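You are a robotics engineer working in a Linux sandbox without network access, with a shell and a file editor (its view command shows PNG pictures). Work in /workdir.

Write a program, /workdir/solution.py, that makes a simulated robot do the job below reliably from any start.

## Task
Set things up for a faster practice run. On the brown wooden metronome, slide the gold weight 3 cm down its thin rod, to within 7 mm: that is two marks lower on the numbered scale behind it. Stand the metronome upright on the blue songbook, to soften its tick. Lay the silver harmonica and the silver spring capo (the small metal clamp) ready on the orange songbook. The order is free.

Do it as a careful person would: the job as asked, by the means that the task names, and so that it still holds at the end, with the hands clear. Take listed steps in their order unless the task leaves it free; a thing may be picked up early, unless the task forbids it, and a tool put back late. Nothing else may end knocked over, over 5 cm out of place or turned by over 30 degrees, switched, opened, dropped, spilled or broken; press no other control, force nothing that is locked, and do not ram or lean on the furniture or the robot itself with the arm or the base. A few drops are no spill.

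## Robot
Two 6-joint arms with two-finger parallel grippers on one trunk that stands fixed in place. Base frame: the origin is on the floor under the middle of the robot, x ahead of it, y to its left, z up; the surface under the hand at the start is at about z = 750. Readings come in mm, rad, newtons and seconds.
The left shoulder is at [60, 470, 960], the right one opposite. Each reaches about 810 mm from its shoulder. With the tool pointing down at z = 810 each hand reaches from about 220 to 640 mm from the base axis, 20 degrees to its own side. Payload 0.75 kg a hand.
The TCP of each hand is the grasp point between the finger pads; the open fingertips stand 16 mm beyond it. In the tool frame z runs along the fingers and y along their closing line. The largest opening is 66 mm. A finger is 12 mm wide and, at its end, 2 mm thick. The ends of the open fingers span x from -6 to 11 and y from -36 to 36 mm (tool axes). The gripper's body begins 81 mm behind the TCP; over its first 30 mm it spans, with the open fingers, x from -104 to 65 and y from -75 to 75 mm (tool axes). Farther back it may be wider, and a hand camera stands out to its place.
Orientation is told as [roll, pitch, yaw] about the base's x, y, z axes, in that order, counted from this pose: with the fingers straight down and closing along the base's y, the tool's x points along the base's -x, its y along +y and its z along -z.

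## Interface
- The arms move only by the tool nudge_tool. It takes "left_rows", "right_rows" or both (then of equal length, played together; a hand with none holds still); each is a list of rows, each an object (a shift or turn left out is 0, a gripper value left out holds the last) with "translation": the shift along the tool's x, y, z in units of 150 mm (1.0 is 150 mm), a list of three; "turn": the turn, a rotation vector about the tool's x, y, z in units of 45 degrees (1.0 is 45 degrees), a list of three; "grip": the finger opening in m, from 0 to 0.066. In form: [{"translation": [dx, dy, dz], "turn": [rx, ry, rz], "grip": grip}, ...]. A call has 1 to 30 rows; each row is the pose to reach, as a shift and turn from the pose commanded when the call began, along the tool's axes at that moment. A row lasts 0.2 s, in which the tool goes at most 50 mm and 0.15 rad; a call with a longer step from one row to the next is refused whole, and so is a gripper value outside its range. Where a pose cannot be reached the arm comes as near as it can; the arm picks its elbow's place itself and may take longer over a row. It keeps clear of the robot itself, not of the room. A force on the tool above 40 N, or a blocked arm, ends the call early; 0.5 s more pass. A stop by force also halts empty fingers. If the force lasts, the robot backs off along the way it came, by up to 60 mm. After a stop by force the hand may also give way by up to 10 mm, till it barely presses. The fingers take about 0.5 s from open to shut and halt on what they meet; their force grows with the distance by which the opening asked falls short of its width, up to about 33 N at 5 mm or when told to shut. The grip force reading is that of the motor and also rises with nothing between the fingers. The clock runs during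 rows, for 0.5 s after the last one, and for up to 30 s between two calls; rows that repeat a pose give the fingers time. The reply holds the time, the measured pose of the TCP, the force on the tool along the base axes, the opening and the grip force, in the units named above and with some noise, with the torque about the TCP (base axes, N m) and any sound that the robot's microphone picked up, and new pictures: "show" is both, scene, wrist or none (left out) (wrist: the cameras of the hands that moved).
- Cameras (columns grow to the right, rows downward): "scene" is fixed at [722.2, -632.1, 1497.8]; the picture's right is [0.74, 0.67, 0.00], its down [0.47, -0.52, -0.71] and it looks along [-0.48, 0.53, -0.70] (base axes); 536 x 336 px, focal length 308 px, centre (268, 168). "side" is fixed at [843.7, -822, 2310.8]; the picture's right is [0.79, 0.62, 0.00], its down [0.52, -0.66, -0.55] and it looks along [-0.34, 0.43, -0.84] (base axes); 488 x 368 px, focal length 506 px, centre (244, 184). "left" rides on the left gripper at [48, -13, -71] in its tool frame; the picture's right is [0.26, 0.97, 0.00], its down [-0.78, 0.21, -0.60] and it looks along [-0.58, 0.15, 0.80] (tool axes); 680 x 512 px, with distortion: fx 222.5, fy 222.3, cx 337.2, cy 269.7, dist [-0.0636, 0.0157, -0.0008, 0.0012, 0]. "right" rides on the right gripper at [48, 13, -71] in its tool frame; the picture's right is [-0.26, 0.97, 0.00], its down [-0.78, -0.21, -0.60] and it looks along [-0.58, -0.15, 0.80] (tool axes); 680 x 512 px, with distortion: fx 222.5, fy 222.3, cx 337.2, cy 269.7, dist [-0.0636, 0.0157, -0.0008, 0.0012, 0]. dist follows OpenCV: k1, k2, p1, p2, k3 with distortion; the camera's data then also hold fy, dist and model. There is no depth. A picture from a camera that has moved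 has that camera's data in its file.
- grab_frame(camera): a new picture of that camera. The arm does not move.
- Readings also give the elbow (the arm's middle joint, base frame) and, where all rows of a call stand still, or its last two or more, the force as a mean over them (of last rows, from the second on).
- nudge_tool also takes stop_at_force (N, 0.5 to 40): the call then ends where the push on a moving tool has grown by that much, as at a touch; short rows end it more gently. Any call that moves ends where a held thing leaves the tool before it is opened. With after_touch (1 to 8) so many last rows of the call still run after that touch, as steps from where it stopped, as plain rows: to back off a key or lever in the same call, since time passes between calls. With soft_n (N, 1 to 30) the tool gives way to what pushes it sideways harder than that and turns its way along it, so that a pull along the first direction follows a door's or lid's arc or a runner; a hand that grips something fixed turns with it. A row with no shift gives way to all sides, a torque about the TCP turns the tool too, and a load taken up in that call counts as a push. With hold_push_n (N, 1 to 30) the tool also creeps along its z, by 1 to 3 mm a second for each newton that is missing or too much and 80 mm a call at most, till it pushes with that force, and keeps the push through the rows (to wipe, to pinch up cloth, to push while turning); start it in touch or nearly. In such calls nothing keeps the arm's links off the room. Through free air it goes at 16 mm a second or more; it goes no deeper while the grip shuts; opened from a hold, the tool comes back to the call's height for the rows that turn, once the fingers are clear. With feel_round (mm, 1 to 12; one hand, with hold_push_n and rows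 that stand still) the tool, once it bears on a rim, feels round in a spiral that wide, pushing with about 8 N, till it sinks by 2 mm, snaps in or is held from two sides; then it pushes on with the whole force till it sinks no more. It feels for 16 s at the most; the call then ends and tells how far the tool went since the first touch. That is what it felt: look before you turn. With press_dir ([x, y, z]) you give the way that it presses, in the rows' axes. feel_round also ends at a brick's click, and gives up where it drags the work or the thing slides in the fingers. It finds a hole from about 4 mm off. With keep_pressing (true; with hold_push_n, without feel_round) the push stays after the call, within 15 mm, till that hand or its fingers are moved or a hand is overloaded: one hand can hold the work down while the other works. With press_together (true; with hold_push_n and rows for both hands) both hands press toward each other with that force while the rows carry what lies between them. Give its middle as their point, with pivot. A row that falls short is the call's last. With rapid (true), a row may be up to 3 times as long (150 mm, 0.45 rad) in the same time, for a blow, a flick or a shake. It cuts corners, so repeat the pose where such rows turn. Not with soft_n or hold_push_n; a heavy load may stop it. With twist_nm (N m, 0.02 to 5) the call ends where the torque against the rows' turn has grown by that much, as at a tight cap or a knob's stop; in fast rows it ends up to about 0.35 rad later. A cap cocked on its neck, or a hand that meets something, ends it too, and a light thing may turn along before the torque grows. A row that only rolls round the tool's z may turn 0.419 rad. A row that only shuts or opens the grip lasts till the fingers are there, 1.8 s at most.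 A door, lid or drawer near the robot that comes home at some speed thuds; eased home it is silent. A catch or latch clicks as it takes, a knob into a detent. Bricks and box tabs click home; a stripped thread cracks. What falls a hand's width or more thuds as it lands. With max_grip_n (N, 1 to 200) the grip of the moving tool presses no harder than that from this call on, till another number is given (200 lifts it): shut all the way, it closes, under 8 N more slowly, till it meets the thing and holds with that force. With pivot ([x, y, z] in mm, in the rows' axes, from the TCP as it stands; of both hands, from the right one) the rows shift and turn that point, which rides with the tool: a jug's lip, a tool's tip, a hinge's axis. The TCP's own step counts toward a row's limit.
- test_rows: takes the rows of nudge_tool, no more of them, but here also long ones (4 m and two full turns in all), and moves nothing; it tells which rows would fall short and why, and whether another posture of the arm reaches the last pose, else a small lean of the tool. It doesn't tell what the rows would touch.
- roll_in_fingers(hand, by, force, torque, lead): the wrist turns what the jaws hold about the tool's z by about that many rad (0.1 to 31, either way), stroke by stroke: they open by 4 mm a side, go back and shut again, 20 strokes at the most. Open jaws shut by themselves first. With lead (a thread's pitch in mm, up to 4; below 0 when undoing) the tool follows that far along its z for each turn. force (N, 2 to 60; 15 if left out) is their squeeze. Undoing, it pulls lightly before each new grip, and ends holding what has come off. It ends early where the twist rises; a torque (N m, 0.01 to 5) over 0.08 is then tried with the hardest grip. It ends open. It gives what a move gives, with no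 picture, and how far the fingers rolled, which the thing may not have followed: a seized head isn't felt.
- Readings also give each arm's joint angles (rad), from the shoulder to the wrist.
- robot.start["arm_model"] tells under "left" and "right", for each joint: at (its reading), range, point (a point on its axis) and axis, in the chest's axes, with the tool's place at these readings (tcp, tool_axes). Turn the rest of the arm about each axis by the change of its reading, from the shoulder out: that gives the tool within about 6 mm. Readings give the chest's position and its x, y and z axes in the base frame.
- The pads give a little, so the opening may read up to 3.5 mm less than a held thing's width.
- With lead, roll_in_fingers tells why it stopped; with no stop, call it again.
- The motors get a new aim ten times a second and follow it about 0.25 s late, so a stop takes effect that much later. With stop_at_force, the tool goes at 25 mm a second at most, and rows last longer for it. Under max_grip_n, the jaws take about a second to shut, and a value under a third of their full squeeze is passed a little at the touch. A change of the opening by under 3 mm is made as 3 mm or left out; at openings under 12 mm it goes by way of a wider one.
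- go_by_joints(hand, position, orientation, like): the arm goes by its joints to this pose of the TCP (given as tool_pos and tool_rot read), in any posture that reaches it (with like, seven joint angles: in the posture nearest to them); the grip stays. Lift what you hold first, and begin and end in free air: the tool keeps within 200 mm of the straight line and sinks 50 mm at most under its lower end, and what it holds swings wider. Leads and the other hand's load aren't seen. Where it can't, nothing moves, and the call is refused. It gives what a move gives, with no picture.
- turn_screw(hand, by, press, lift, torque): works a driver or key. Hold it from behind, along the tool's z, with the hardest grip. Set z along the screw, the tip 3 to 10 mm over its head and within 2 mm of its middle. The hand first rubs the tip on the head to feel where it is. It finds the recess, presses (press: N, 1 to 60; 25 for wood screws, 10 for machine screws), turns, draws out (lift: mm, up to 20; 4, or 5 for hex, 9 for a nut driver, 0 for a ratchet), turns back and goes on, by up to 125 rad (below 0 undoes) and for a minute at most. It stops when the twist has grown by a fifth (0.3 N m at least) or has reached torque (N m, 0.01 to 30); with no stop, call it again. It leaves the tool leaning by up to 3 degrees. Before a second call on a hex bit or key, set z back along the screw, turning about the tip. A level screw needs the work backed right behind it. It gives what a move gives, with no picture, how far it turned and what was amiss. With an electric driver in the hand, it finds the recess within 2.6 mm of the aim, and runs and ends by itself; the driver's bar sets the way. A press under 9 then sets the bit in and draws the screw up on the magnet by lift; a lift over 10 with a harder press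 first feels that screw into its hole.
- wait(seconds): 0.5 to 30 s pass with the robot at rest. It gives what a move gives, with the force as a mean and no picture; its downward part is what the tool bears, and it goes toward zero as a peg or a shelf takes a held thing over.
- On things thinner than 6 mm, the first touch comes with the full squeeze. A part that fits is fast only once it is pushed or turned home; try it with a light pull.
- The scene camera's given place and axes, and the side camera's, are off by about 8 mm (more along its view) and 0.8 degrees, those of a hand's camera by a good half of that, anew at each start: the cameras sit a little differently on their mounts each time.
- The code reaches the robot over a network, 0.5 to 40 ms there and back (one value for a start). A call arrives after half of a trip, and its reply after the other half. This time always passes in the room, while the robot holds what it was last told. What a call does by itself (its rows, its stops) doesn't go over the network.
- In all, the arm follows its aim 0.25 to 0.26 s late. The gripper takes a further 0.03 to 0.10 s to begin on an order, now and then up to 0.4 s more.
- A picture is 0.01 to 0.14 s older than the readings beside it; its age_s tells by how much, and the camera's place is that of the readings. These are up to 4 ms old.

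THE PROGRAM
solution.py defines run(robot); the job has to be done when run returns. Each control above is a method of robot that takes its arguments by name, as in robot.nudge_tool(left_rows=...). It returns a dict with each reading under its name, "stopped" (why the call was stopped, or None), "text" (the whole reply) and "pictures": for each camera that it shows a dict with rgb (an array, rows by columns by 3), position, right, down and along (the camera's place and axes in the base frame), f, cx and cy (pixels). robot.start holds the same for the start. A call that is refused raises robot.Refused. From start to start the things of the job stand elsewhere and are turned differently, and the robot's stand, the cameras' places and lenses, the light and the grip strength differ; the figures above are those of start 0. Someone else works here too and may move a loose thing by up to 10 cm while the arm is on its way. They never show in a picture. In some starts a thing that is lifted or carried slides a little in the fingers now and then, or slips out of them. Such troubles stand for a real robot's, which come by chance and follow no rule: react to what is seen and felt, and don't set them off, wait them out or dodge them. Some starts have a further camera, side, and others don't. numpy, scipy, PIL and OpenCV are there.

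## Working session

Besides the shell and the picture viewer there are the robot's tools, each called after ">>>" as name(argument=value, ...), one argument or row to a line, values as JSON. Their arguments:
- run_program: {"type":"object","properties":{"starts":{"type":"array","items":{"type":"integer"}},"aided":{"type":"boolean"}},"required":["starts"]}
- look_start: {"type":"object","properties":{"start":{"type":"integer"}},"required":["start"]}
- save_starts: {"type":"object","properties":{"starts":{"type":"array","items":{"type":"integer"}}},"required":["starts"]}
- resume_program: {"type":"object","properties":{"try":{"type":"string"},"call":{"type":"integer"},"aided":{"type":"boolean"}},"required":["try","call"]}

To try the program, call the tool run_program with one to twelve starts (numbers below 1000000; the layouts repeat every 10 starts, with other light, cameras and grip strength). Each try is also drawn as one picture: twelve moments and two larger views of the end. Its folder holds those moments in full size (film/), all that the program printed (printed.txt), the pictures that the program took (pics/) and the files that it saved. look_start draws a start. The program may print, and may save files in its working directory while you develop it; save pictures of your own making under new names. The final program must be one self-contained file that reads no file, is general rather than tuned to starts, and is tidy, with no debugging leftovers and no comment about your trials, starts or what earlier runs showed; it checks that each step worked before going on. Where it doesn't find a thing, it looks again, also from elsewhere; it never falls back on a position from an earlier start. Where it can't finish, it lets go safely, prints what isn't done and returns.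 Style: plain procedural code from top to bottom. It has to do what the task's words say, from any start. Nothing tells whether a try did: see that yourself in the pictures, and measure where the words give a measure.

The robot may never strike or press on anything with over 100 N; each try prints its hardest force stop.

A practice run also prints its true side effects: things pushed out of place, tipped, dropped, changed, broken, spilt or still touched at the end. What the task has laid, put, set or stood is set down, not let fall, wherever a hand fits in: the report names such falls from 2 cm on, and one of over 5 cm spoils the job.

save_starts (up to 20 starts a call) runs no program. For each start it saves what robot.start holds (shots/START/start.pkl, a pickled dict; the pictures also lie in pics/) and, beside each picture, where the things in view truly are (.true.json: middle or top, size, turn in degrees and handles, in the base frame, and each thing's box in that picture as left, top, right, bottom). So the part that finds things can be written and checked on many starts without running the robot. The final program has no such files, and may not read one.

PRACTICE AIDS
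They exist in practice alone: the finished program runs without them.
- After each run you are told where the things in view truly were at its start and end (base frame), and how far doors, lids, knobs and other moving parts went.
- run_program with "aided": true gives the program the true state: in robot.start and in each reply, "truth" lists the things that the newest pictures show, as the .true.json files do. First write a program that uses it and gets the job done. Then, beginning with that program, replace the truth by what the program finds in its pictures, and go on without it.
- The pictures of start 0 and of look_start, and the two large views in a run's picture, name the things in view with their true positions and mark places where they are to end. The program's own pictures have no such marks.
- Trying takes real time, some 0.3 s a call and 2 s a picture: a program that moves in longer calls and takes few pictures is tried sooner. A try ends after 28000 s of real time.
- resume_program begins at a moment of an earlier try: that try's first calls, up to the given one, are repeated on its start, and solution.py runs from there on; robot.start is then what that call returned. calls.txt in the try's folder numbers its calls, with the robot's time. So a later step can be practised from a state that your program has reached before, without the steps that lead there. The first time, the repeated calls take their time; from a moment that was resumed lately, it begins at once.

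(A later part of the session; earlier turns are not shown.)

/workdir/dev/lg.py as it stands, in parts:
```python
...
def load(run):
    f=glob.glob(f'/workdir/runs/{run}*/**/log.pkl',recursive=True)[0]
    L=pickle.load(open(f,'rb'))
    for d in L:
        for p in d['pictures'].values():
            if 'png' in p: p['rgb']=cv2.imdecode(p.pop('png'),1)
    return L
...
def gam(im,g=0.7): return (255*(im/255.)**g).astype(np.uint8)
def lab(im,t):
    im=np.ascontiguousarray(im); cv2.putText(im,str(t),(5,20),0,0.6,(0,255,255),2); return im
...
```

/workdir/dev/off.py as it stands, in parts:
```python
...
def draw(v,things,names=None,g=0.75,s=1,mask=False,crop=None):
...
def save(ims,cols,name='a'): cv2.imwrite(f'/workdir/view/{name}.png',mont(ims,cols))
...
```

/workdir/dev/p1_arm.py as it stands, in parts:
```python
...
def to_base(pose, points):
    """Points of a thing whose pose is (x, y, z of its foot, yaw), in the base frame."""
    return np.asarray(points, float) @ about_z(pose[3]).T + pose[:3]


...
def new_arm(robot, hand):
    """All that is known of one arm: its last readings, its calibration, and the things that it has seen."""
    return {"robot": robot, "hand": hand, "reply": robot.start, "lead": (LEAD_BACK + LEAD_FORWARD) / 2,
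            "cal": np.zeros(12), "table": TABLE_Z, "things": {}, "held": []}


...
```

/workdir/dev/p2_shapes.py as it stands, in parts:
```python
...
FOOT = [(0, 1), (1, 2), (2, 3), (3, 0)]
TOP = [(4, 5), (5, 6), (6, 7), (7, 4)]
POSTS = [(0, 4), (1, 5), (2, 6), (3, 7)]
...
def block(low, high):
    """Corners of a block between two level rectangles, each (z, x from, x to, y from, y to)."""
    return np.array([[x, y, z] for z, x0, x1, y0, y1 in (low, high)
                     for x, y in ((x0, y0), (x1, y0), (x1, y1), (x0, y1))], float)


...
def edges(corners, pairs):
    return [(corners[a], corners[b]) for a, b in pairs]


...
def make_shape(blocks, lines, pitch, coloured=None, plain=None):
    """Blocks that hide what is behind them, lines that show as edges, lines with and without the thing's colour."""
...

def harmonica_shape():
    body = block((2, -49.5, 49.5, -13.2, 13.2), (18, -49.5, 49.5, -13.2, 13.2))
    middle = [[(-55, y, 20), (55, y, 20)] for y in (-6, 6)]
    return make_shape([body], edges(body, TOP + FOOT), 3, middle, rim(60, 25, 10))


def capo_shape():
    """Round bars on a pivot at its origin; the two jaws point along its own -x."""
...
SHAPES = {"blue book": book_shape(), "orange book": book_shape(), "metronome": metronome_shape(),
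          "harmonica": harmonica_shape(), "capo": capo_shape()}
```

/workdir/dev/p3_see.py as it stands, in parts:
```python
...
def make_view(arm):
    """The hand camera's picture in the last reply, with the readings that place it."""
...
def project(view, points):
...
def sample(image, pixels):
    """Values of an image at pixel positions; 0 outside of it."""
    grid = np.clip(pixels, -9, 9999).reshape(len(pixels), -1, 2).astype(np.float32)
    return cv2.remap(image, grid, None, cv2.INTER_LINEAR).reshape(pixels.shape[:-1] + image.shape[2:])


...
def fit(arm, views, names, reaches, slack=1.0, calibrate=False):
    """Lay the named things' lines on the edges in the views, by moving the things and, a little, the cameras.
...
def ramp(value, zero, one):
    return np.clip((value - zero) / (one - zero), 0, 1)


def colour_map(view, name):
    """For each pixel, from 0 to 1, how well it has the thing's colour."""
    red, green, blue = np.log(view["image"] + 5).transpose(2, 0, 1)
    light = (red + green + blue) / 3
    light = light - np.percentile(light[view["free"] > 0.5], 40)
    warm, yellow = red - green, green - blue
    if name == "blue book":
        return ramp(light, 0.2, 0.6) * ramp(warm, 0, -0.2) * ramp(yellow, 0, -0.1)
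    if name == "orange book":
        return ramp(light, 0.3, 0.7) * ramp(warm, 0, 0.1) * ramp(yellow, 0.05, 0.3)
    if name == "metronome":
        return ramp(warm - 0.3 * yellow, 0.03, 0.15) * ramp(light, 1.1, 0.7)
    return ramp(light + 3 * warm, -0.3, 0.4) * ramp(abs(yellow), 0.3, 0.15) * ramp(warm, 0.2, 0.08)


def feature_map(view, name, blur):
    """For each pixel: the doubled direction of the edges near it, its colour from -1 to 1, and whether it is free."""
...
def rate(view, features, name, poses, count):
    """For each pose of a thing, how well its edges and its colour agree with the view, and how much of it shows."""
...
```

```bash
cd /workdir/dev; cat p4_job.py; cat hooks.py rec.py off.py
```

```text
# The least sum of edge and colour agreement at which a thing counts as found.
CONVINCING = {"blue book": 1.35, "orange book": 1.35, "metronome": 1.2, "harmonica": 1.45, "capo": 1.35}
# Places to look from: the shift of the point looked at, outward and to the arm's side, and the hand's heading.
LOOKOUTS = ((0, 0, 0.0), (100, 0, -0.6), (-70, 0, 0.5), (0, 120, -1.4), (0, -120, 1.2))
# Headings and leans from which an arm looks at a book to calibrate itself.
CAL_LOOKS = np.radians([(-20, 10), (-45, 30), (-80, 15), (-100, 35), (-50, 42), (0, 30), (40, 5), (90, -10), (-140, -5)])


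def rise(arm, height=TRAVEL_Z):
    """Go straight up to this height, drawing in toward the shoulder as far as the reach asks for it."""
    position, axes = tool_pose(arm)
    if position[2] < height - 10:
        glide(arm, within_reach(arm, np.r_[position[:2], height], axes), axes, step=30)


def within_reach(arm, position, axes):
    """The position, moved level toward the shoulder until the arm no longer has to overstretch."""
    inward = (shoulder(arm["hand"]) - position) * [1, 1, 0]
    for _ in range(30):
        if joints_for(arm, position, axes)[2] > JOINT_LOW[2]:
            break
        position = position + 10 * inward / np.linalg.norm(inward)
    return position


def park(arm):
    rise(arm)
    swing(arm, np.array([300.0, 450.0 * SIDE[arm["hand"]], TRAVEL_Z + 30]), tool_axes(0))


def look_at(arm, target, heading, lean, height=TRAVEL_Z, ahead=0.1):
    """A view of the target from above, or None if the arm cannot get there."""
    position, axes = aim(arm, target[:3], heading, lean, height, ahead)
    rise(arm, height)
    return look(arm) if swing(arm, within_reach(arm, position, axes), axes, grip=30, rest=1) else None


def find(arm, name):
    """Look for a thing: where it was last seen, then over this arm's part of the table, from several places."""
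    side = SIDE[arm["hand"]]
    region = np.array([420.0, side * (100 if name in BOOKS else 330), arm["table"]])
    last = arm["things"].pop(name, None)
    tries = [(region, 230, lookout) for lookout in LOOKOUTS]
    if last is not None:
        tries = [(last[:3], 140, lookout) for lookout in LOOKOUTS[:3]] + tries
    for centre, span, (outward, sideways, heading) in tries:
        target = centre + [outward, side * sideways, 90 * (name == "metronome")]
        view = look_at(arm, target, side * heading, 0.1, TRAVEL_Z + 30 * (name == "metronome"))
        if view is None:
            continue
        pose = search(arm, view, name, centre, span)
        edge, colour, shown = agreement(view, name, pose)
        if edge + colour > CONVINCING[name] and shown > 0.6:
            arm["things"][name] = pose
            fit(arm, [view], [name], (3, 2))
            return True
    return False


def track(arm, name):
    """Look at a thing from where the hand is and refine its pose. False if it is not where it was."""
    view, before = look(arm), arm["things"][name]
    fit(arm, [view], [name], (9, 6, 4, 3, 2))
    edge, _, shown = agreement(view, name, arm["things"][name])
    if edge > 0.45 and np.linalg.norm(arm["things"][name][:2] - before[:2]) < 12:
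        return True
    arm["things"][name] = before
    return False


def calibrate(arm, book):
    """Learn the arm's joint offsets and its camera's mount from views of a book and of the fingers."""
    side = SIDE[arm["hand"]]
    for _ in range(3):
        arm.update(cal=np.zeros(12), table=TABLE_Z, things={})
        if not find(arm, book):
            return False
        pose, views = arm["things"][book], []
        for heading, lean in CAL_LOOKS:
            view = look_at(arm, pose, side * heading, lean, TRAVEL_Z)
            if view is not None:
                seen = search(arm, view, book, pose, 75)
                seen[3] = pose[3] + wrap(seen[3] - pose[3], np.pi)
                shift = to_base(pose, to_own(seen, view["eye"])) - view["eye"]
                view["slack"] = np.r_[0, 0, pose[3] - seen[3], shift]
                if agreement(view, book, seen)[0] > 0.4 and abs(view["slack"][2]) < 0.25:
                    views.append(view)
        for reaches in ((8, 8, 6, 6), (6, 4, 4, 3, 2), (3, 2, 2)):
            if len(views) < 7:
                break
            fit(arm, views, [book], reaches, calibrate=True)
            strain = [abs(view["slack"] / VIEW_SPREAD).max() for view in views]
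            if max(strain) > 5:
                views.pop(np.argmax(strain))
            for view in views:
                view["slack"] = np.zeros(6)
                mask_fingers(arm, view)
        else:
            if max(strain) <= 5 and np.median([agreement(view, book, arm["things"][book])[0] for view in views]) > 0.8:
                return True
    return False


# ---------------------------------------------------------------- carrying

# Where the fingertips take a thing in its own frame, the hand's heading there, and the thing's width there.
GRIPS = {"harmonica": (np.array([0, 0, 4.0]), 0, 28), "capo": (np.array([-22, 2.5, 1.2]), 0, 26),
         "metronome": (np.array([0, -1, 165.0]), np.pi / 2, 48)}
CARRY_HEIGHT = 32.0


def grip_pose(name, pose, grip):
    """The pose of the TCP for a grip, which is a heading in the thing's frame and a lean."""
    axes = tool_axes(pose[3] + grip[0], grip[1])
    return to_base(pose, GRIPS[name][0] + 5 * abs(np.sin(grip[1])) * UP) - axes @ FINGERTIP, axes


def places(arm, name, book):
    """Poses at which a thing lies wholly on the book, each with how little it is liked."""
    things, options = arm["things"], []
    if name == "metronome":
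        for yaw in np.radians([0, 90, 180, 270]):
            for skew in (0, -0.2, 0.2):
                pose = np.r_[to_base(things[book], [0, 0, BOOK_HEIGHT]), things[book][3] + yaw + skew]
                ease = max(margin(pinch_path(arm, pose, lean)) for lean in PINCH_LEANS)
                if ease > 0:
                    options.append((pose, abs(skew) + 4 * max(0.3 - ease, 0)))
        return options
    points = SHAPES[name]["points"]
    middle = (points.min(0) + points.max(0)) / 2 * [1, 1, 0]
    others = [to_base(things[other], SHAPES[other]["points"])[::4] for other in GRIPS if other in things and other != name]
    for y in (-50, 50):
        for yaw in np.radians([0, 180]):
            pose = np.r_[to_base(things[book], [0, y, BOOK_HEIGHT]), things[book][3] + yaw]
            pose[:3] = to_base(pose, -middle)
            gap = min([np.linalg.norm(to_base(pose, points[::4])[:, None] - other, axis=2).min() for other in others] + [99])
            options.append((pose, max(35 - gap, 0) / 5))
    return options


def carry_path(arm, start, goal, step):
    """Joint angles for carrying from one pose to another, turning the way that the wrist can, or None."""
    (p0, r0), (p1, r1) = start, goal
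    spin = turn_vector(r1 @ r0.T)
    bend = (p0 + p1) / 2 - [abs(p1[0] - p0[0]) / 4, 0, 0]
    for spin in (spin, spin * (1 - 2 * np.pi / (np.linalg.norm(spin) + 1e-9))):
        midway = bend, turn(spin / 2) @ r0
        path = np.r_[straight_path(arm, start, midway, step, spin / 2), straight_path(arm, midway, goal, step, spin / 2)]
        if margin(np.r_[[joints_for(arm, *start)], path]) > -0.02:
            return path
    return None


def plan_carry(arm, name, book, grips):
    """Of these grips and the free places on the book, the pair that suits the arm best, or None."""
    plans, pose = [], arm["things"][name]
    for goal, cost in places(arm, name, book):
        for grip in grips:
            ends = [grip_pose(name, p, grip) for p in (pose, goal)]
            ease = min(margin(joints_for(arm, position + height * UP, axes))
                       for position, axes in ends for height in (0, 70))
            path = carry_path(arm, *[(p + CARRY_HEIGHT * UP, r) for p, r in ends], 50) if ease > 0 else None
            if path is not None:
                plans.append((cost + 2 * abs(grip[1]) + 4 * max(0.2 - ease, 0) + 0.02 * len(path), grip, goal))
    return min(plans, key=lambda plan: plan[0])[1:] if plans else None


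def holding(arm, name):
    return GRIPS[name][2] - 18 < opening(arm) < GRIPS[name][2] + 6


def let_go(arm, name):
    """Open the fingers and take them up and clear of the thing."""
    arm["held"] = []
    set_grip(arm, min(GRIPS[name][2] + 18, OPEN))
    position, axes = tool_pose(arm)
    glide(arm, position + 70 * UP, axes, step=15)


def take(arm, name, grip):
    """Come down on a thing, looking at it all the way, and shut the fingers on it."""
    position, axes = grip_pose(name, arm["things"][name], grip)
    if not swing(arm, position + 80 * UP, axes, grip=min(GRIPS[name][2] + 22, OPEN), rest=1):
        return False
    for height in (58, 0) if name == "metronome" else (28, 0):
        if not track(arm, name):
            return False
        position, axes = grip_pose(name, arm["things"][name], grip)
        if not glide(arm, position + height * UP, axes, step=8, within=1.5 if height == 0 else 2.5, rest=1):
            return False
    if not track(arm, name):
        return False
    offset = (grip_pose(name, arm["things"][name], grip)[0] - tool_pose(arm)[0]) @ axes
    if abs(offset[1]) > 5 or abs(offset[0]) > 7:
        return False
    set_grip(arm, 0, max_grip_n=200)
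    return holding(arm, name)


def carry(arm, name, book):
    """Pick a thing up, carry it low and set it down on the book. False if there is no way to do so."""
    things = arm["things"]
    grips = [(GRIPS[name][1] + flip, lean) for flip in (0, np.pi) for lean in np.radians([0, 12, -12, 24, -24, 34, -34])]
    plan = plan_carry(arm, name, book, grips)
    if plan is None:
        return False
    grip, goal = plan
    if take(arm, name, grip):
        position, axes = tool_pose(arm)
        body = SHAPES[name]["blocks"] or [block((0, -64, 47, -52, 17), (12, -64, 47, -52, 17))]
        arm["held"] = [(to_base(things[name], corners) - position) @ axes for corners in body]
        level = arm["table"] + CARRY_HEIGHT + position[2] - things[name][2]
        glide(arm, np.r_[position[:2], level], axes, step=6, within=3)
        position, axes = grip_pose(name, goal, grip)
        path = carry_path(arm, tool_pose(arm), (np.r_[position[:2], level], axes), 12)
        if holding(arm, name) and path is not None and play(arm, path, rest=1):
            track(arm, book)
            glide(arm, np.r_[position[:2], level - 8], axes, step=6, within=3)
            glide(arm, position - UP, axes, step=3, rest=2)
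            things[name] = goal
        else:
            things[name][:2] = tool_pose(arm)[0][:2]
    let_go(arm, name)
    return True


def lies_on(arm, name, book):
    """Whether all of a thing's foot lies on the book."""
    pose = arm["things"][name]
    foot = to_own(arm["things"][book], to_base(pose, SHAPES[name]["points"]))
    return (abs(foot[:, :2]) < BOOK_HALF + 1).all()


def bring(arm, name, book):
    """Get a thing onto a book, trying again until it is seen to be there."""
    for _ in range(6):
        if not (find(arm, book) and find(arm, name)):
            return False
        if lies_on(arm, name, book):
            return True
        if not carry(arm, name, book):
            return False
    return False


# ---------------------------------------------------------------- the weight

PINCH_LEANS = np.radians([55, 45, 65])
ROD_Y, PINCH_Y = -29.0, -27.5


def pinch_pose(pose, lean, height, back=0.0):
    """The pose of the TCP with the fingertips beside the metronome's rod at this height, or `back` from there."""
    axes = tool_axes(pose[3] + np.pi / 2, lean)
    return to_base(pose, [0, PINCH_Y - back, height]) - axes @ FINGERTIP, axes


def pinch_path(arm, pose, lean):
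    return [joints_for(arm, *pinch_pose(pose, lean, height, back))
            for height, back in ((260, 60), (180, 40), (145, 0), (105, 0))]


def slide_weight(arm):
    things = arm["things"]
    lean = max(PINCH_LEANS, key=lambda lean: min(margin(pinch_path(arm, things["metronome"], lean)), 0.2))
    rise(arm)
    swing(arm, *pinch_pose(things["metronome"], lean, 270, 60), grip=34)
    for height, back in ((185, 40), (170, 12), (160, 0), (142, 0)):
        glide(arm, *pinch_pose(things["metronome"], lean, height, back), step=8, within=1.2, rest=1)
        track(arm, "metronome")
    set_grip(arm, 0, max_grip_n=12)
    look(arm)
    glide(arm, tool_pose(arm)[0] - 30 * UP, step=3, within=2, rest=1)
    look(arm)
    set_grip(arm, 34)
    look(arm)
    glide(arm, *pinch_pose(things["metronome"], lean, 150, 25), step=8, rest=1)
    track(arm, "metronome")
    glide(arm, *pinch_pose(things["metronome"], lean, 185, 40), step=8, rest=1)
    track(arm, "metronome")
    glide(arm, *pinch_pose(things["metronome"], lean, 270, 60))
    return True


def run(robot):
    left, right = new_arm(robot, "left"), new_arm(robot, "right")
    undone = []
    park(left)
    ready = calibrate(right, "orange book") and all([find(right, "capo") | find(right, "harmonica")])
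    for name in ("capo", "harmonica"):
        if not (ready and bring(right, name, "orange book")):
            undone.append(f"the {name} is not on the orange songbook")
    park(right)
    ready = calibrate(left, "blue book")
    if not (ready and bring(left, "metronome", "blue book")):
        undone.append("the metronome is not on the blue songbook")
    if not ("metronome" in left["things"] and slide_weight(left)):
        undone.append("the weight is not two marks lower")
    park(left)
    print("Not done: " + "; ".join(undone) if undone else "Done.")

# ---------------------------------------------------------------- dev hooks
import time as _t, traceback as _tb
np.set_printoptions(precision=2,suppress=True,linewidth=200)
DEV=[];DEPTH=[0];STATE=[]
def _fmt(x):
    if isinstance(x,dict): return ''
    if isinstance(x,np.ndarray): return str(x.round(2)) if x.size<7 else ''
    if isinstance(x,(tuple,list)): return '('+','.join(_fmt(y) for y in x[:6])+')'
    if isinstance(x,float): return '%.2f'%x
    return str(x)
def _hook(n,extra=None):
    f=globals().get(n)
    if f is None: return
    def g(*a,**k):
        i=len(DEV);DEV.append('');DEPTH[0]+=1;c=len(LOG)-1;old=TAG[0];r='EXC'
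        if n not in('look','glide','swing','look_at','set_grip'): TAG[0]=n+' '+' '.join(x for x in a if isinstance(x,str))
        try:
            r=f(*a,**k);return r
        finally:
            DEPTH[0]-=1;TAG[0]=old
            try: e=extra(a,k,r) if extra else ''
            except Exception as ex: e=repr(ex)
            DEV[i]='%s[%d] %s %s -> %s %s'%(' '*DEPTH[0],c,n,' '.join(_fmt(x) for x in a if isinstance(x,(str,float,int))),_fmt(r),e)
    globals()[n]=g
def _st(a): return (a[0]['reply']['stopped'] or '')
def _mv(a,k,r): return 'to %s err %s F %s %s'%(a[1].round(),(tool_pose(a[0])[0]-a[1]).round(1),a[0]['reply'][a[0]['hand']+'_wrist_force'],_st(a))
def _th(a,k,r):
    p=a[0]['things'].get(a[1]);STATE.append((len(LOG)-1,a[0]['hand'],a[0]['cal'].copy(),a[0]['table'],{n:q.copy() for n,q in a[0]['things'].items()},list(a[0]['held'])))
    return '' if p is None else '%s %s'%(p[:3].round(1),round(np.degrees(wrap(p[3])),1))+(' tilt %s'%np.degrees(p[4:]).round(1) if len(p)>4 else '')
for n in ('carry','take','bring','let_go','slide_weight','plan_carry','agreement','weight_height','set_down','pinch','lies_on'): _hook(n)
for n in ('find','track'): _hook(n,_th)
_hook('glide',_mv)
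_hook('swing',lambda a,k,r:'' if r else _mv(a,k,r))
_hook('set_grip',lambda a,k,r:str(a[0]['reply'][a[0]['hand']+'_gripper_force'])+_st(a))
_hook('calibrate',lambda a,k,r:'%s %s %.1f '%(np.degrees(a[0]['cal'][:9]),a[0]['cal'][9:],a[0]['table'])+_th(a,k,r))
_run=run
def run(robot):
    try: _run(Rec(robot))
    finally:
        for i,d in enumerate(LOG):
            if d.get('stopped'): DEV.append('STOP %d %s %s: %s'%(i,d['tag'],d['stopped'],d['text'][:200].replace('\n',' ')))
        dump();open('dev.txt','w').write('\n'.join(DEV)+'\n');pickle.dump(STATE,open('state.pkl','wb'))


# ---------------------------------------------------------------- recording (development only)
import pickle
LOG=[]
TAG=['']
class Rec:
    def __init__(s,robot):
        s.r=robot; s.Refused=robot.Refused; s.start=s.note(robot.start,'start',{})
    def note(s,r,call,k):
        d={a:b for a,b in r.items() if a!='pictures'}; d['tag']=TAG[0]; d['call']=call
        d['args']={a:(b if 'rows' not in a else [b[0],b[-1],len(b)]) for a,b in k.items()}
        d['pictures']={}
        for c,p in (r.get('pictures') or {}).items():
            p=dict(p); p['png']=cv2.imencode('.png',p.pop('rgb'))[1]; d['pictures'][c]=p
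        LOG.append(d); return r
    def __getattr__(s,n):
        return lambda **k: s.note(getattr(s.r,n)(**k),n,k)
def dump(): pickle.dump(LOG,open('log.pkl','wb'))
def truth_of(r):
    T={}
    for t in r['truth']:
        n={'ukulele capo':'capo'}.get(t['name'],t['name'])
        if n=='songbook': n='blue book' if t['centre'][1]>-20 else 'orange book'
        if 'yaw' in t and 'ukulele' not in n and 'spray' not in n: T[n]=np.r_[t['centre'][:2],t['foot_top_z'][0]+2*(n=='capo'),np.radians(t['yaw'])]
    if 'capo' in T: T['capo'][:3]=to_base(T['capo'],[22.8,15.3,0])
    return T
import sys,time,types
from lg import *
for f in ('p1_arm.py','p2_shapes.py','p3_see.py','p4_job.py','rec.py'): exec(open('/workdir/dev/'+f).read())
RUNS=['006_start0','007_start3','007_start6','007_start7','007_start9']
def views_of(L,hand,arm=None):
    arm=arm or new_arm(types.SimpleNamespace(start=L[0]),hand); V=[]
    for d in L[1:]:
        if hand in d['pictures']:
            arm['reply']=d; v=make_view(arm); v['tag']=d['tag']; v['rgb']=d['pictures'][hand]['rgb']; v['truth']=truth_of(d) if 'truth' in d else {}; V.append(v)
    return arm,V
def draw(v,things,names=None,g=0.75,s=1,mask=False,crop=None):
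    im=gam(v['rgb'][...,::-1],g).copy()
    if mask: im[v['free']<.5]//=2; im[v['free']<.5,2]+=40
    if s!=1: im=cv2.resize(im,None,fx=s,fy=s,interpolation=cv2.INTER_CUBIC)
    U=[]
    for n in (things if names is None else names):
        for u in outline(v,n,things)[1]:
            U.append(u); cv2.circle(im,tuple(int(x) for x in np.round(((u+.5)*s-.5)*16)),12,(0,255,0),-1,cv2.LINE_AA,4)
    if crop and U:
        c=(np.min(U,0)+np.max(U,0))/2*s; im=cv2.getRectSubPix(im,(crop,crop),(float(int(c[0]))+.5,float(int(c[1]))+.5))
    return lab(im,v.get('tag',''))
def save(ims,cols,name='a'): cv2.imwrite(f'/workdir/view/{name}.png',mont(ims,cols))
def calibrated(run,hand,L=None):
    L=L or load(run); C=pickle.load(open('/workdir/dev/cals.pkl','rb'))
    arm=new_arm(types.SimpleNamespace(start=L[0]),hand); arm['cal'],arm['table'],arm['things']=C[run,hand]
    return views_of(L,hand,arm)
def tool_view(arm,v):
    w=dict(v); w['eye'],w['axes']=mount(arm['hand'],arm['cal']); return w
```

```bash
cd /workdir; ls runs runs/008_start0 runs/008_start0/film | head -80; cat runs/008_start0/printed.txt | head -60; cat dev/lg.py; cat start0/pics/000_scene.json | head -50
```

```text
runs:
002_start5
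003_start10
003_start2
003_start5
004_start2
004_start5
005_start0
005_start3
005_start6
005_start7
005_start9
006_start0
007_start3
007_start6
007_start7
007_start9
008_start0

runs/008_start0:
calls.txt
dev.txt
film
film.png
log.pkl
pics
printed.txt
solution.py
state.pkl

runs/008_start0/film:
00_0s.png
01_21s.png
02_40s.png
03_65s.png
04_84s.png
05_107s.png
06_130s.png
07_154s.png
08_183s.png
09_230s.png
10_270s.png
11_309s.png
Done.
import pickle,numpy as np,cv2,glob,sys
from scipy.spatial.transform import Rotation as Rot
np.set_printoptions(precision=2,suppress=True,linewidth=200)
R0=np.diag([-1.,1,-1])
def load(run):
    f=glob.glob(f'/workdir/runs/{run}*/**/log.pkl',recursive=True)[0]
    L=pickle.load(open(f,'rb'))
    for d in L:
        for p in d['pictures'].values():
            if 'png' in p: p['rgb']=cv2.imdecode(p.pop('png'),1)
    return L
def mont(ims,cols):
    h=max(i.shape[0] for i in ims);w=max(i.shape[1] for i in ims)
    rows=(len(ims)+cols-1)//cols
    M=np.zeros((rows*h,cols*w,3),np.uint8)
    for k,i in enumerate(ims):
        M[(k//cols)*h:(k//cols)*h+i.shape[0],(k%cols)*w:(k%cols)*w+i.shape[1]]=i
    return M
def gam(im,g=0.7): return (255*(im/255.)**g).astype(np.uint8)
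def lab(im,t):
    im=np.ascontiguousarray(im); cv2.putText(im,str(t),(5,20),0,0.6,(0,255,255),2); return im
def sheet(L,tags,out,cols=3,g=0.75):
    ims=[]
    for d in L:
        if d['tag'] in tags:
            for c,p in d['pictures'].items(): ims.append(lab(gam(p['rgb'][...,::-1],g),d['tag']))
    cv2.imwrite(f'/workdir/view/{out}.png',mont(ims,cols))
{"position": [722.2, -632.1, 1497.8], "right": [0.7426, 0.6698, 0.0], "down": [0.4689, -0.5199, -0.714], "along": [-0.4782, 0.5302, -0.7002], "f": 308.5, "cx": 268.0, "cy": 168.0, "age_s": 0.023}
```

View /workdir/runs/008_start0/film.png

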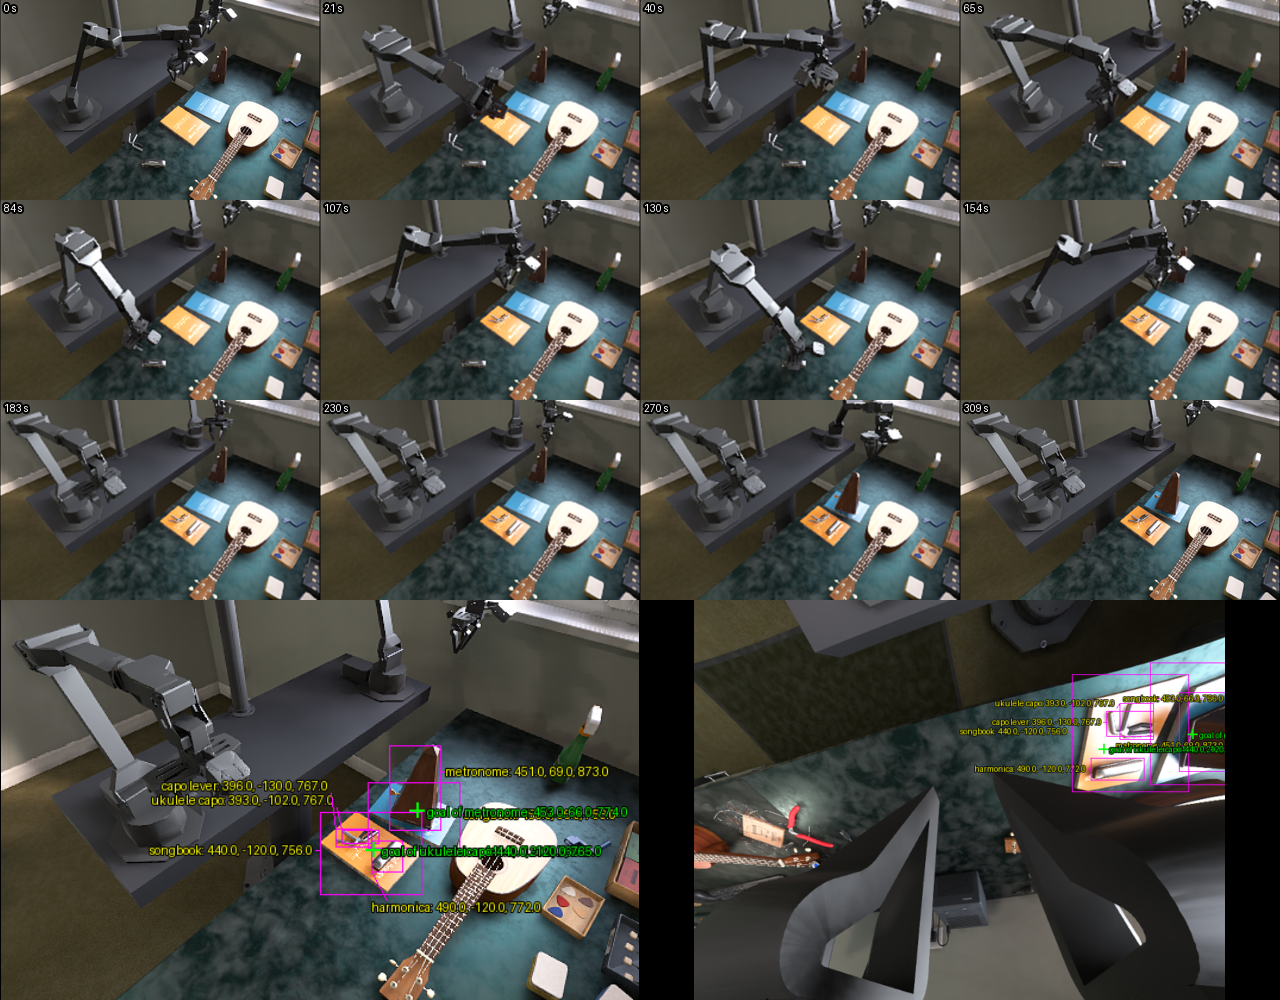

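```bash
cd /workdir/dev; grep -n "" ../runs/008_start0/dev.txt | sed -n '/slide_weight/,$p' | cut -c1-170; cat > t14.py <<'E'
from off import *
L=load('008'); S=pickle.load(open('/workdir/runs/008_start0/state.pkl','rb'))
ims=[]
for i,d in enumerate(L):
    if i>130 and 'left' in d['pictures']:
        print(i,d['tag'],[ (t['name'],t['centre'],t.get('foot_top_z')) for t in d['truth'] if 'weight' in t['name'] or 'rod' in t['name'] or 'pend' in t['name']])
        ims.append(lab(gam(d['pictures']['left']['rgb'][60:400,160:520,::-1],0.8),i))
save(ims,4)
E
python3 t14.py
```

```text
186:[131] slide_weight  -> True 
187: [131] swing  -> True 
188: [132] glide  -> True to [417. 131. 958.] err [-0.5  0.6 -0.6] F [-8.2, 4.9, 1.2] 
189: [134] track metronome -> True [440.9  53.6 761. ] -162.7
190:  [135] agreement metronome -> (0.76,0.91,0.71) 
191: [135] glide  -> True to [426. 102. 943.] err [-0.7 -0.4 -0.3] F [-9.7, 9.4, 2.5] 
192: [136] track metronome -> True [441.6  53.5 761. ] -162.4
193:  [137] agreement metronome -> (0.69,0.78,0.63) 
194: [137] glide  -> True to [430.  90. 933.] err [ 0.3 -0.9 -0.3] F [-10.0, 9.6, 2.6] 
195: [138] track metronome -> True [441.3  53.6 761. ] -162.6
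196:  [139] agreement metronome -> (0.65,0.73,0.58) 
197: [139] glide  -> True to [430.  90. 915.] err [-0.   0.6 -0.6] F [-1.4, -1.3, 3.2] 
198: [141] track metronome -> True [441.5  53.7 761. ] -162.5
199:  [142] agreement metronome -> (0.65,0.73,0.65) 
200: [142] set_grip 0 -> 17.80 9.8
201: [144] glide  -> True to [431.  91. 884.] err [-1.3  0.7  0.4] F [1.4, -2.1, 6.5] 
202: [146] set_grip 34 -> 34.00 0.0
203: [148] glide  -> True to [422. 114. 923.] err [-1.1  1.3 -3.6] F [11.1, -10.0, -6.9] 
204: [149] track metronome -> True [441.2  54.4 761. ] -162.6
205:  [150] agreement metronome -> (0.79,0.66,0.69) 
206: [150] glide  -> True to [418. 129. 958.] err [ 0.   1.3 -1.2] F [11.2, -8.4, -5.3] 
207: [151] track metronome -> True [441.2  54.3 761. ] -162.8
208:  [152] agreement metronome -> (0.76,0.91,0.71) 
209: [152] glide  -> True to [ 412.  149. 1043.] err [1.4 0.2 0.6] F [-0.9, -1.1, -7.5] 
210:[153] swing  -> True 
131 find metronome [('metronome weight', [442.0, 96.0, 905.0], None), ('metronome pendulum', [442.0, 96.0, 791.0], None)]
135 track metronome [('metronome weight', [442.0, 96.0, 905.0], None), ('metronome pendulum', [442.0, 96.0, 791.0], None)]
137 track metronome [('metronome weight', [442.0, 96.0, 905.0], None), ('metronome pendulum', [442.0, 96.0, 791.0], None)]
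139 track metronome [('metronome weight', [442.0, 96.0, 905.0], None), ('metronome pendulum', [442.0, 96.0, 791.0], None)]
142 track metronome [('metronome weight', [442.0, 96.0, 905.0], None), ('metronome pendulum', [442.0, 96.0, 791.0], None)]
144 slide_weight  [('metronome weight', [443.0, 96.0, 905.0], None), ('metronome pendulum', [442.0, 96.0, 791.0], None)]
146 slide_weight  [('metronome weight', [442.0, 97.0, 875.0], None), ('metronome pendulum', [442.0, 96.0, 791.0], None)]
148 slide_weight  [('metronome weight', [442.0, 97.0, 875.0], None), ('metronome pendulum', [442.0, 96.0, 791.0], None)]
150 track metronome [('metronome weight', [442.0, 97.0, 875.0], None), ('metronome pendulum', [442.0, 96.0, 791.0], None)]
152 track metronome [('metronome weight', [442.0, 97.0, 875.0], None), ('metronome pendulum', [442.0, 96.0, 791.0], None)]
```

View /workdir/view/a.png

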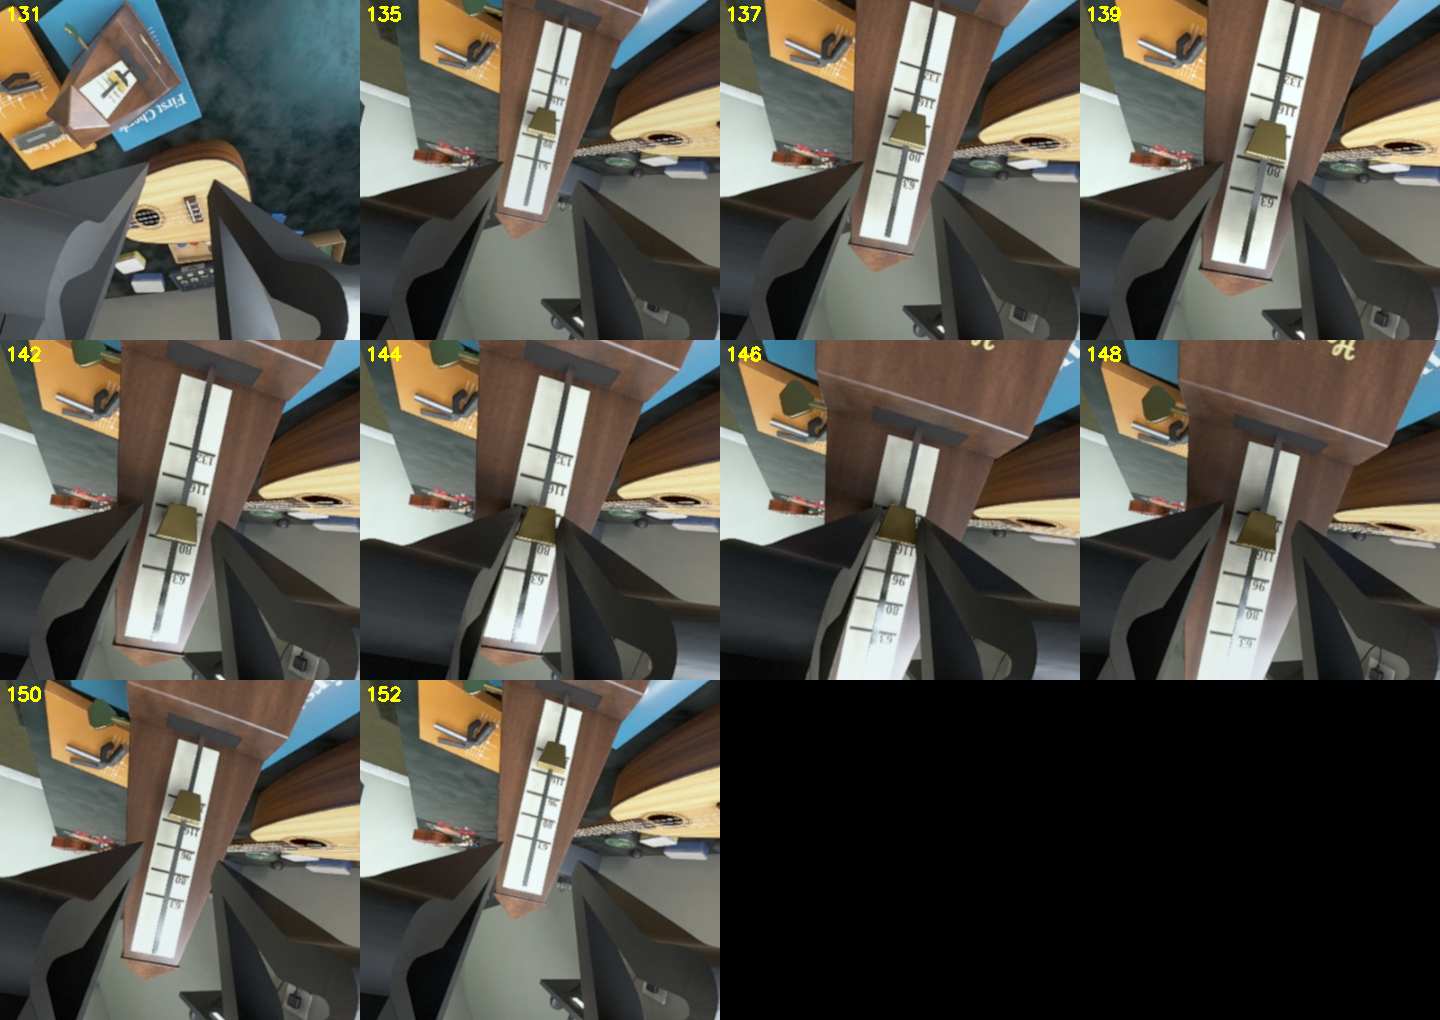

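```bash
cd /workdir/dev; grep -n "" ../runs/008_start0/dev.txt | sed -n '/carry metronome/,/slide_weight/p' | grep -v agreement | cut -c1-150; cat > t14.py <<'E'
from off import *
L=load('008'); S=pickle.load(open('/workdir/runs/008_start0/state.pkl','rb'))
for i,d in enumerate(L):
    if 108<i<130:
        print(i,d['tag'][:12],d['time'],d['left_tool_pos'],d['left_wrist_force'],d['left_grip_width'],d['left_gripper_force'],[ (t['centre'],t.get('foot_top_z'),t.get('yaw')) for t in d.get('truth',[]) if t['name']=='metronome'])
print(L[120]['text']); print([t for t in L[120]['truth'] if 'metro' in t['name']])
E
python3 t14.py
```

```text
155: [105] carry metronome blue book -> True 
156:  [105] plan_carry metronome blue book -> ((1.57,0.21),[441.11  52.94 761.01   3.44]) 
157:  [105] take metronome -> True 
158:   [105] swing  -> True 
159:   [106] track metronome -> True [352.4 339.2 749.3] -71.3
161:   [107] glide  -> True to [352. 339. 990.] err [-0.7  0.2 -1.9] F [-6.2, 2.4, -1.4] 
162:   [109] track metronome -> True [352.3 339.2 749.3] -71.4
164:   [110] glide  -> True to [351. 339. 932.] err [ 0.2 -0.6  1.9] F [10.6, -7.6, -0.2] 
165:   [114] track metronome -> True [352.5 339.1 749.3] -71.5
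167:   [115] set_grip 0 -> 47.80 33.1
168:  [116] glide  -> True to [352. 339. 966.] err [-1.4  0.3 -2.4] F [1.0, -1.0, -15.7] 
169:  [119] track blue book -> True [441.2  52.9 749.3] 95.8
171:  [120] glide  -> True to [441.  54. 958.] err [ 0.7 -1.8 -1.9] F [12.6, -14.1, 0.6] 
172:  [121] glide  -> True to [441.  54. 942.] err [ 0.5  0.1 11. ] F [15.1, -13.6, 9.7] 
173:  [122] let_go metronome -> None 
174:   [122] set_grip 66 -> 65.90 0.0
175:   [123] glide  -> True to [ 443.   55. 1020.] err [ 0.3 -0.5  7.8] F [-19.0, 19.9, -9.8] 
176: [124] find blue book -> True [441.1  53.1 749.3] 95.8
177:  [124] swing  -> True 
179: [126] find metronome -> True [440.5  56.  761. ] -162.7
180:  [126] glide  -> True to [ 416.   80. 1060.] err [ 1.6 -2.4 -4.4] F [-5.2, 7.2, -10.2] 
181:  [127] swing  -> True 
183:  [129] swing  -> True 
185: [131] lies_on metronome blue book -> True 
186:[131] slide_weight  -> True 
109 take metrono 232.6 [359.7, 350.4, 992.5] [-6.2, 2.4, -1.4] 65.9 0.0 [([356.0, 350.0, 861.0], [750.0, 972.0], -69.0)]
110 track metron 233.3 [359.8, 350.4, 992.6] [-6.8, 2.3, -0.8] 65.9 0.1 [([356.0, 350.0, 861.0], [750.0, 972.0], -69.0)]
111 take metrono 235.8 [360.2, 350.2, 933.7] [2.1, -3.3, 5.3] 65.9 0.1 [([356.0, 350.0, 861.0], [750.0, 972.0], -69.0)]
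112 take metrono 236.8 [359.8, 348.7, 933.3] [2.3, -0.3, -3.4] 65.9 0.1 [([356.0, 350.0, 861.0], [750.0, 972.0], -69.0)]
113 take metrono 237.7 [359.8, 348.0, 933.4] [6.8, -3.2, -3.4] 65.9 0.0 [([356.0, 350.0, 861.0], [750.0, 972.0], -69.0)]
114 take metrono 238.6 [360.4, 347.8, 937.8] [10.6, -7.6, -0.2] 65.9 0.0 [([356.0, 350.0, 861.0], [750.0, 972.0], -69.0)]
115 track metron 239.4 [360.4, 347.9, 937.8] [9.3, -7.2, -1.1] 65.9 0.0 [([356.0, 350.0, 861.0], [750.0, 972.0], -69.0)]
116 take metrono 240.9 [360.5, 348.5, 937.8] [2.5, -2.1, 0.0] 47.8 33.1 [([356.0, 350.0, 861.0], [750.0, 972.0], -69.0)]
117 carry metron 242.6 [359.1, 349.8, 967.6] [1.0, -1.0, -15.7] 47.8 33.0 [([355.0, 350.0, 891.0], [779.0, 1002.0], -70.0)]
118 carry metron 247.2 [394.6, 179.8, 968.3] [-11.5, 12.8, -8.9] 45.4 32.1 [([392.0, 183.0, 886.0], [774.0, 999.0], -123.0)]
119 carry metron 250.7 [452.3, 62.7, 963.6] [-19.3, 20.2, -11.8] 45.4 32.7 [([452.0, 67.0, 884.0], [771.0, 997.0], -161.0)]
120 track blue b 251.4 [452.2, 62.4, 963.8] [-19.1, 19.7, -11.4] 45.4 33.3 [([452.0, 67.0, 884.0], [771.0, 997.0], -161.0)]
121 carry metron 252.6 [452.7, 62.3, 955.8] [12.6, -14.1, 0.6] 45.4 32.6 [([452.0, 66.0, 876.0], [763.0, 989.0], -161.0)]
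122 carry metron 254.5 [452.4, 64.0, 953.6] [15.1, -13.6, 9.7] 45.1 32.1 [([452.0, 67.0, 874.0], [762.0, 986.0], -161.0)]
123 let_go metro 255.8 [453.6, 64.6, 950.3] [12.3, -11.1, 5.9] 65.9 0.0 [([452.0, 68.0, 873.0], [762.0, 984.0], -161.0)]
124 let_go metro 257.4 [454.1, 64.7, 1028.0] [-19.0, 19.9, -9.8] 65.9 0.1 [([452.0, 68.0, 873.0], [762.0, 984.0], -161.0)]
125 find blue bo 260.5 [433.8, 82.7, 1038.1] [-18.5, 22.7, -12.8] 30.0 0.0 [([452.0, 68.0, 873.0], [762.0, 984.0], -161.0)]
126 find blue bo 261.2 [433.8, 82.6, 1038.2] [-17.7, 22.1, -11.5] 30.0 0.0 [([452.0, 68.0, 873.0], [762.0, 984.0], -161.0)]
127 find metrono 263.5 [428.3, 87.6, 1058.2] [-5.2, 7.2, -10.2] 30.0 0.1 [([452.0, 68.0, 873.0], [762.0, 984.0], -161.0)]
128 find metrono 264.4 [434.3, 98.5, 1061.5] [21.8, -24.8, 10.9] 30.0 0.2 [([452.0, 68.0, 873.0], [762.0, 984.0], -161.0)]
129 find metrono 265.1 [434.3, 98.6, 1061.5] [20.2, -23.3, 10.4] 30.0 0.1 [([452.0, 68.0, 873.0], [762.0, 984.0], -161.0)]
time: 251.4
left_tool_pos: [452.2, 62.4, 963.8]
left_tool_rot: [0.066, -0.164, -1.276]
left_wrist_force: [-19.1, 19.7, -11.4]
left_mean force: [-19.91, 21.21, -11.58]
left_moment: [-0.2, -0.36, 0.01]
left_grip_width: 45.4
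left_gripper_force: 33.3
left_joint angles: [0.799, 0.658, 0.0, 0.915, 0.016, 1.393, -0.473]
left_elbow: [221.0, 305.0, 1160.9]
right_tool_pos: [295.8, -440.0, 1062.5]
right_tool_rot: [0.049, -0.009, 0.013]
right_wrist_force: [1.7, 0.5, 0.0]
right_mean force: [0.78, 0.05, 0.17]
right_moment: [-0.01, 0.02, -0.03]
right_grip_width: 30.0
right_gripper_force: 0.0
right_joint angles: [0.086, -0.41, 0.0, 1.97, 0.049, 1.569, 0.073]
right_elbow: [-5.0, -475.9, 1258.9]
left joints allow a turn about the tool's z of: [2.443, -3.491]
chest position: [0.0, -0.2, 960.2]
chest axes: [[1.0, 0.0, -0.0001], [0.0, 1.0, 0.0], [0.0001, 0.0, 1.0]]
[{'name': 'metronome weight', 'centre': [443.0, 93.0, 917.0], 'moves': 'slides', 'axis': [0.01, -0.03, 1.0], 'now': -0.1, 'shut_open': [-45.0, 15.0]}, {'name': 'metronome', 'centre': [452.0, 67.0, 884.0], 'size': [116.0, 112.0, 222.0], 'yaw': -161.0, 'tilt': 2, 'foot_top_z': [771.0, 997.0]}, {'name': 'metronome winding key', 'centre': [388.0, 39.0, 822.0], 'handles': [[386.0, 38.0, 822.0]], 'moves': 'turns', 'axis': [0.95, 0.32, 0.01], 'pivot': [412.0, 47.0, 822.0], 'now': 0.0, 'shut_open': [0.0, 2880.0]}, {'name': 'metronome pendulum', 'centre': [442.0, 97.0, 804.0], 'handles': [[443.0, 92.0, 964.0]], 'moves': 'turns', 'axis': [0.32, -0.95, -0.03], 'pivot': [442.0, 96.0, 819.0], 'now': -0.4, 'shut_open': [-32.0, 32.0]}]
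```

```bash
cd /workdir/dev; python3 - <<'E'
import re
s=open('p2_shapes.py').read()
s=s.replace('''def harmonica_shape():''','''def weight_shape():
    """The metronome's sliding weight about its middle, with the pale scale behind it."""
    body = block((-8.8, -6.4, 6.4, -2.8, 2.8), (6.5, -9.1, 9.1, -2.8, 2.8))
    face = [[(x, -3, -12), (x, -3, 9)] for x in (-4, 0, 4)]
    scale = [[(x, 7.5, z), (x, 7.5, z + 12)] for x in (-7, 7) for z in (-36, 12)]
    return make_shape([body], edges(body, TOP + FOOT + POSTS), 1, face, scale)


def harmonica_shape():''')
s=s.replace('''"harmonica": harmonica_shape(), "capo": capo_shape()}''','''"weight": weight_shape(), "harmonica": harmonica_shape(), "capo": capo_shape()}''')
open('p2_shapes.py','w').write(s)
s=open('p3_see.py').read()
s=s.replace('''    return ramp(light + 3 * warm''','''    if name == "weight":
        return ramp(yellow - warm, 0.1, 0.3)
    return ramp(light + 3 * warm''')
open('p3_see.py','w').write(s)
E
cat > t14.py <<'E'
from off import *
L=load('008'); S=pickle.load(open('/workdir/runs/008_start0/state.pkl','rb'))
arm=new_arm(types.SimpleNamespace(start=L[0]),'left');ims=[]
for i,hand,cal,table,things,held in S:
    if i>=135:
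        arm.update(reply=L[i],cal=cal,table=table,things=things,held=held); v=make_view(arm); v['rgb']=L[i]['pictures']['left']['rgb']
        fit(arm,[v],['metronome'],(3,2))
        m=things['metronome']
        own=np.mgrid[-14:14.1:0.5,-29:-28,85:175:0.5].reshape(3,-1).T
        poses=np.c_[to_base(m,own),np.full(len(own),m[3])]
        t=time.time();F=feature_map(v,'weight',1)
        e,c,sh=np.concatenate([rate(v,F,'weight',p,100) for p in np.array_split(poses,4)],1)
        k=np.argmax(e+0.7*c); far=abs(own[:,2]-own[k,2])>6
        u=project(v,to_base(poses[k],[[0,-3,0]])); rgb=sample(v['image'],u)[0]; lg=np.log(rgb+5)
        print(i,own[k],e[k].round(2),c[k].round(2),sh[k].round(2),'next',(e+0.7*c)[far].max().round(2),rgb,lg[0]-lg[1],lg[1]-lg[2],round(time.time()-t,2))
        ims.append(draw(v,{'weight':poses[k]},s=4,crop=300))
save(ims,3)
E
python3 t14.py
```

```text
135 [  0. -29. 142.] 0.56 0.86 1.0 next 0.53 [76.57 66.69 36.52] 0.12912035 0.5461612 0.84
137 [  0. -29. 143.] 0.62 0.91 1.0 next 0.43 [84.17 73.46 39.65] 0.12798834 0.5637436 0.7
139 [  0. -29. 143.] 0.65 0.93 1.0 next 0.47 [92.02 80.18 44.03] 0.13012505 0.5523274 0.88
142 [ -0.5 -29.  142.5] 0.58 0.9 1.0 next 0.58 [81.8  70.61 37.07] 0.13803816 0.58629775 0.76
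150 [  0.  -29.  112.5] 0.57 0.87 1.0 next 0.57 [71.1  61.39 32.51] 0.13643932 0.571023 0.74
152 [  0. -29. 112.] 0.62 0.87 1.0 next 0.62 [61.99 53.67 28.53] 0.13249779 0.5596423 0.68
```

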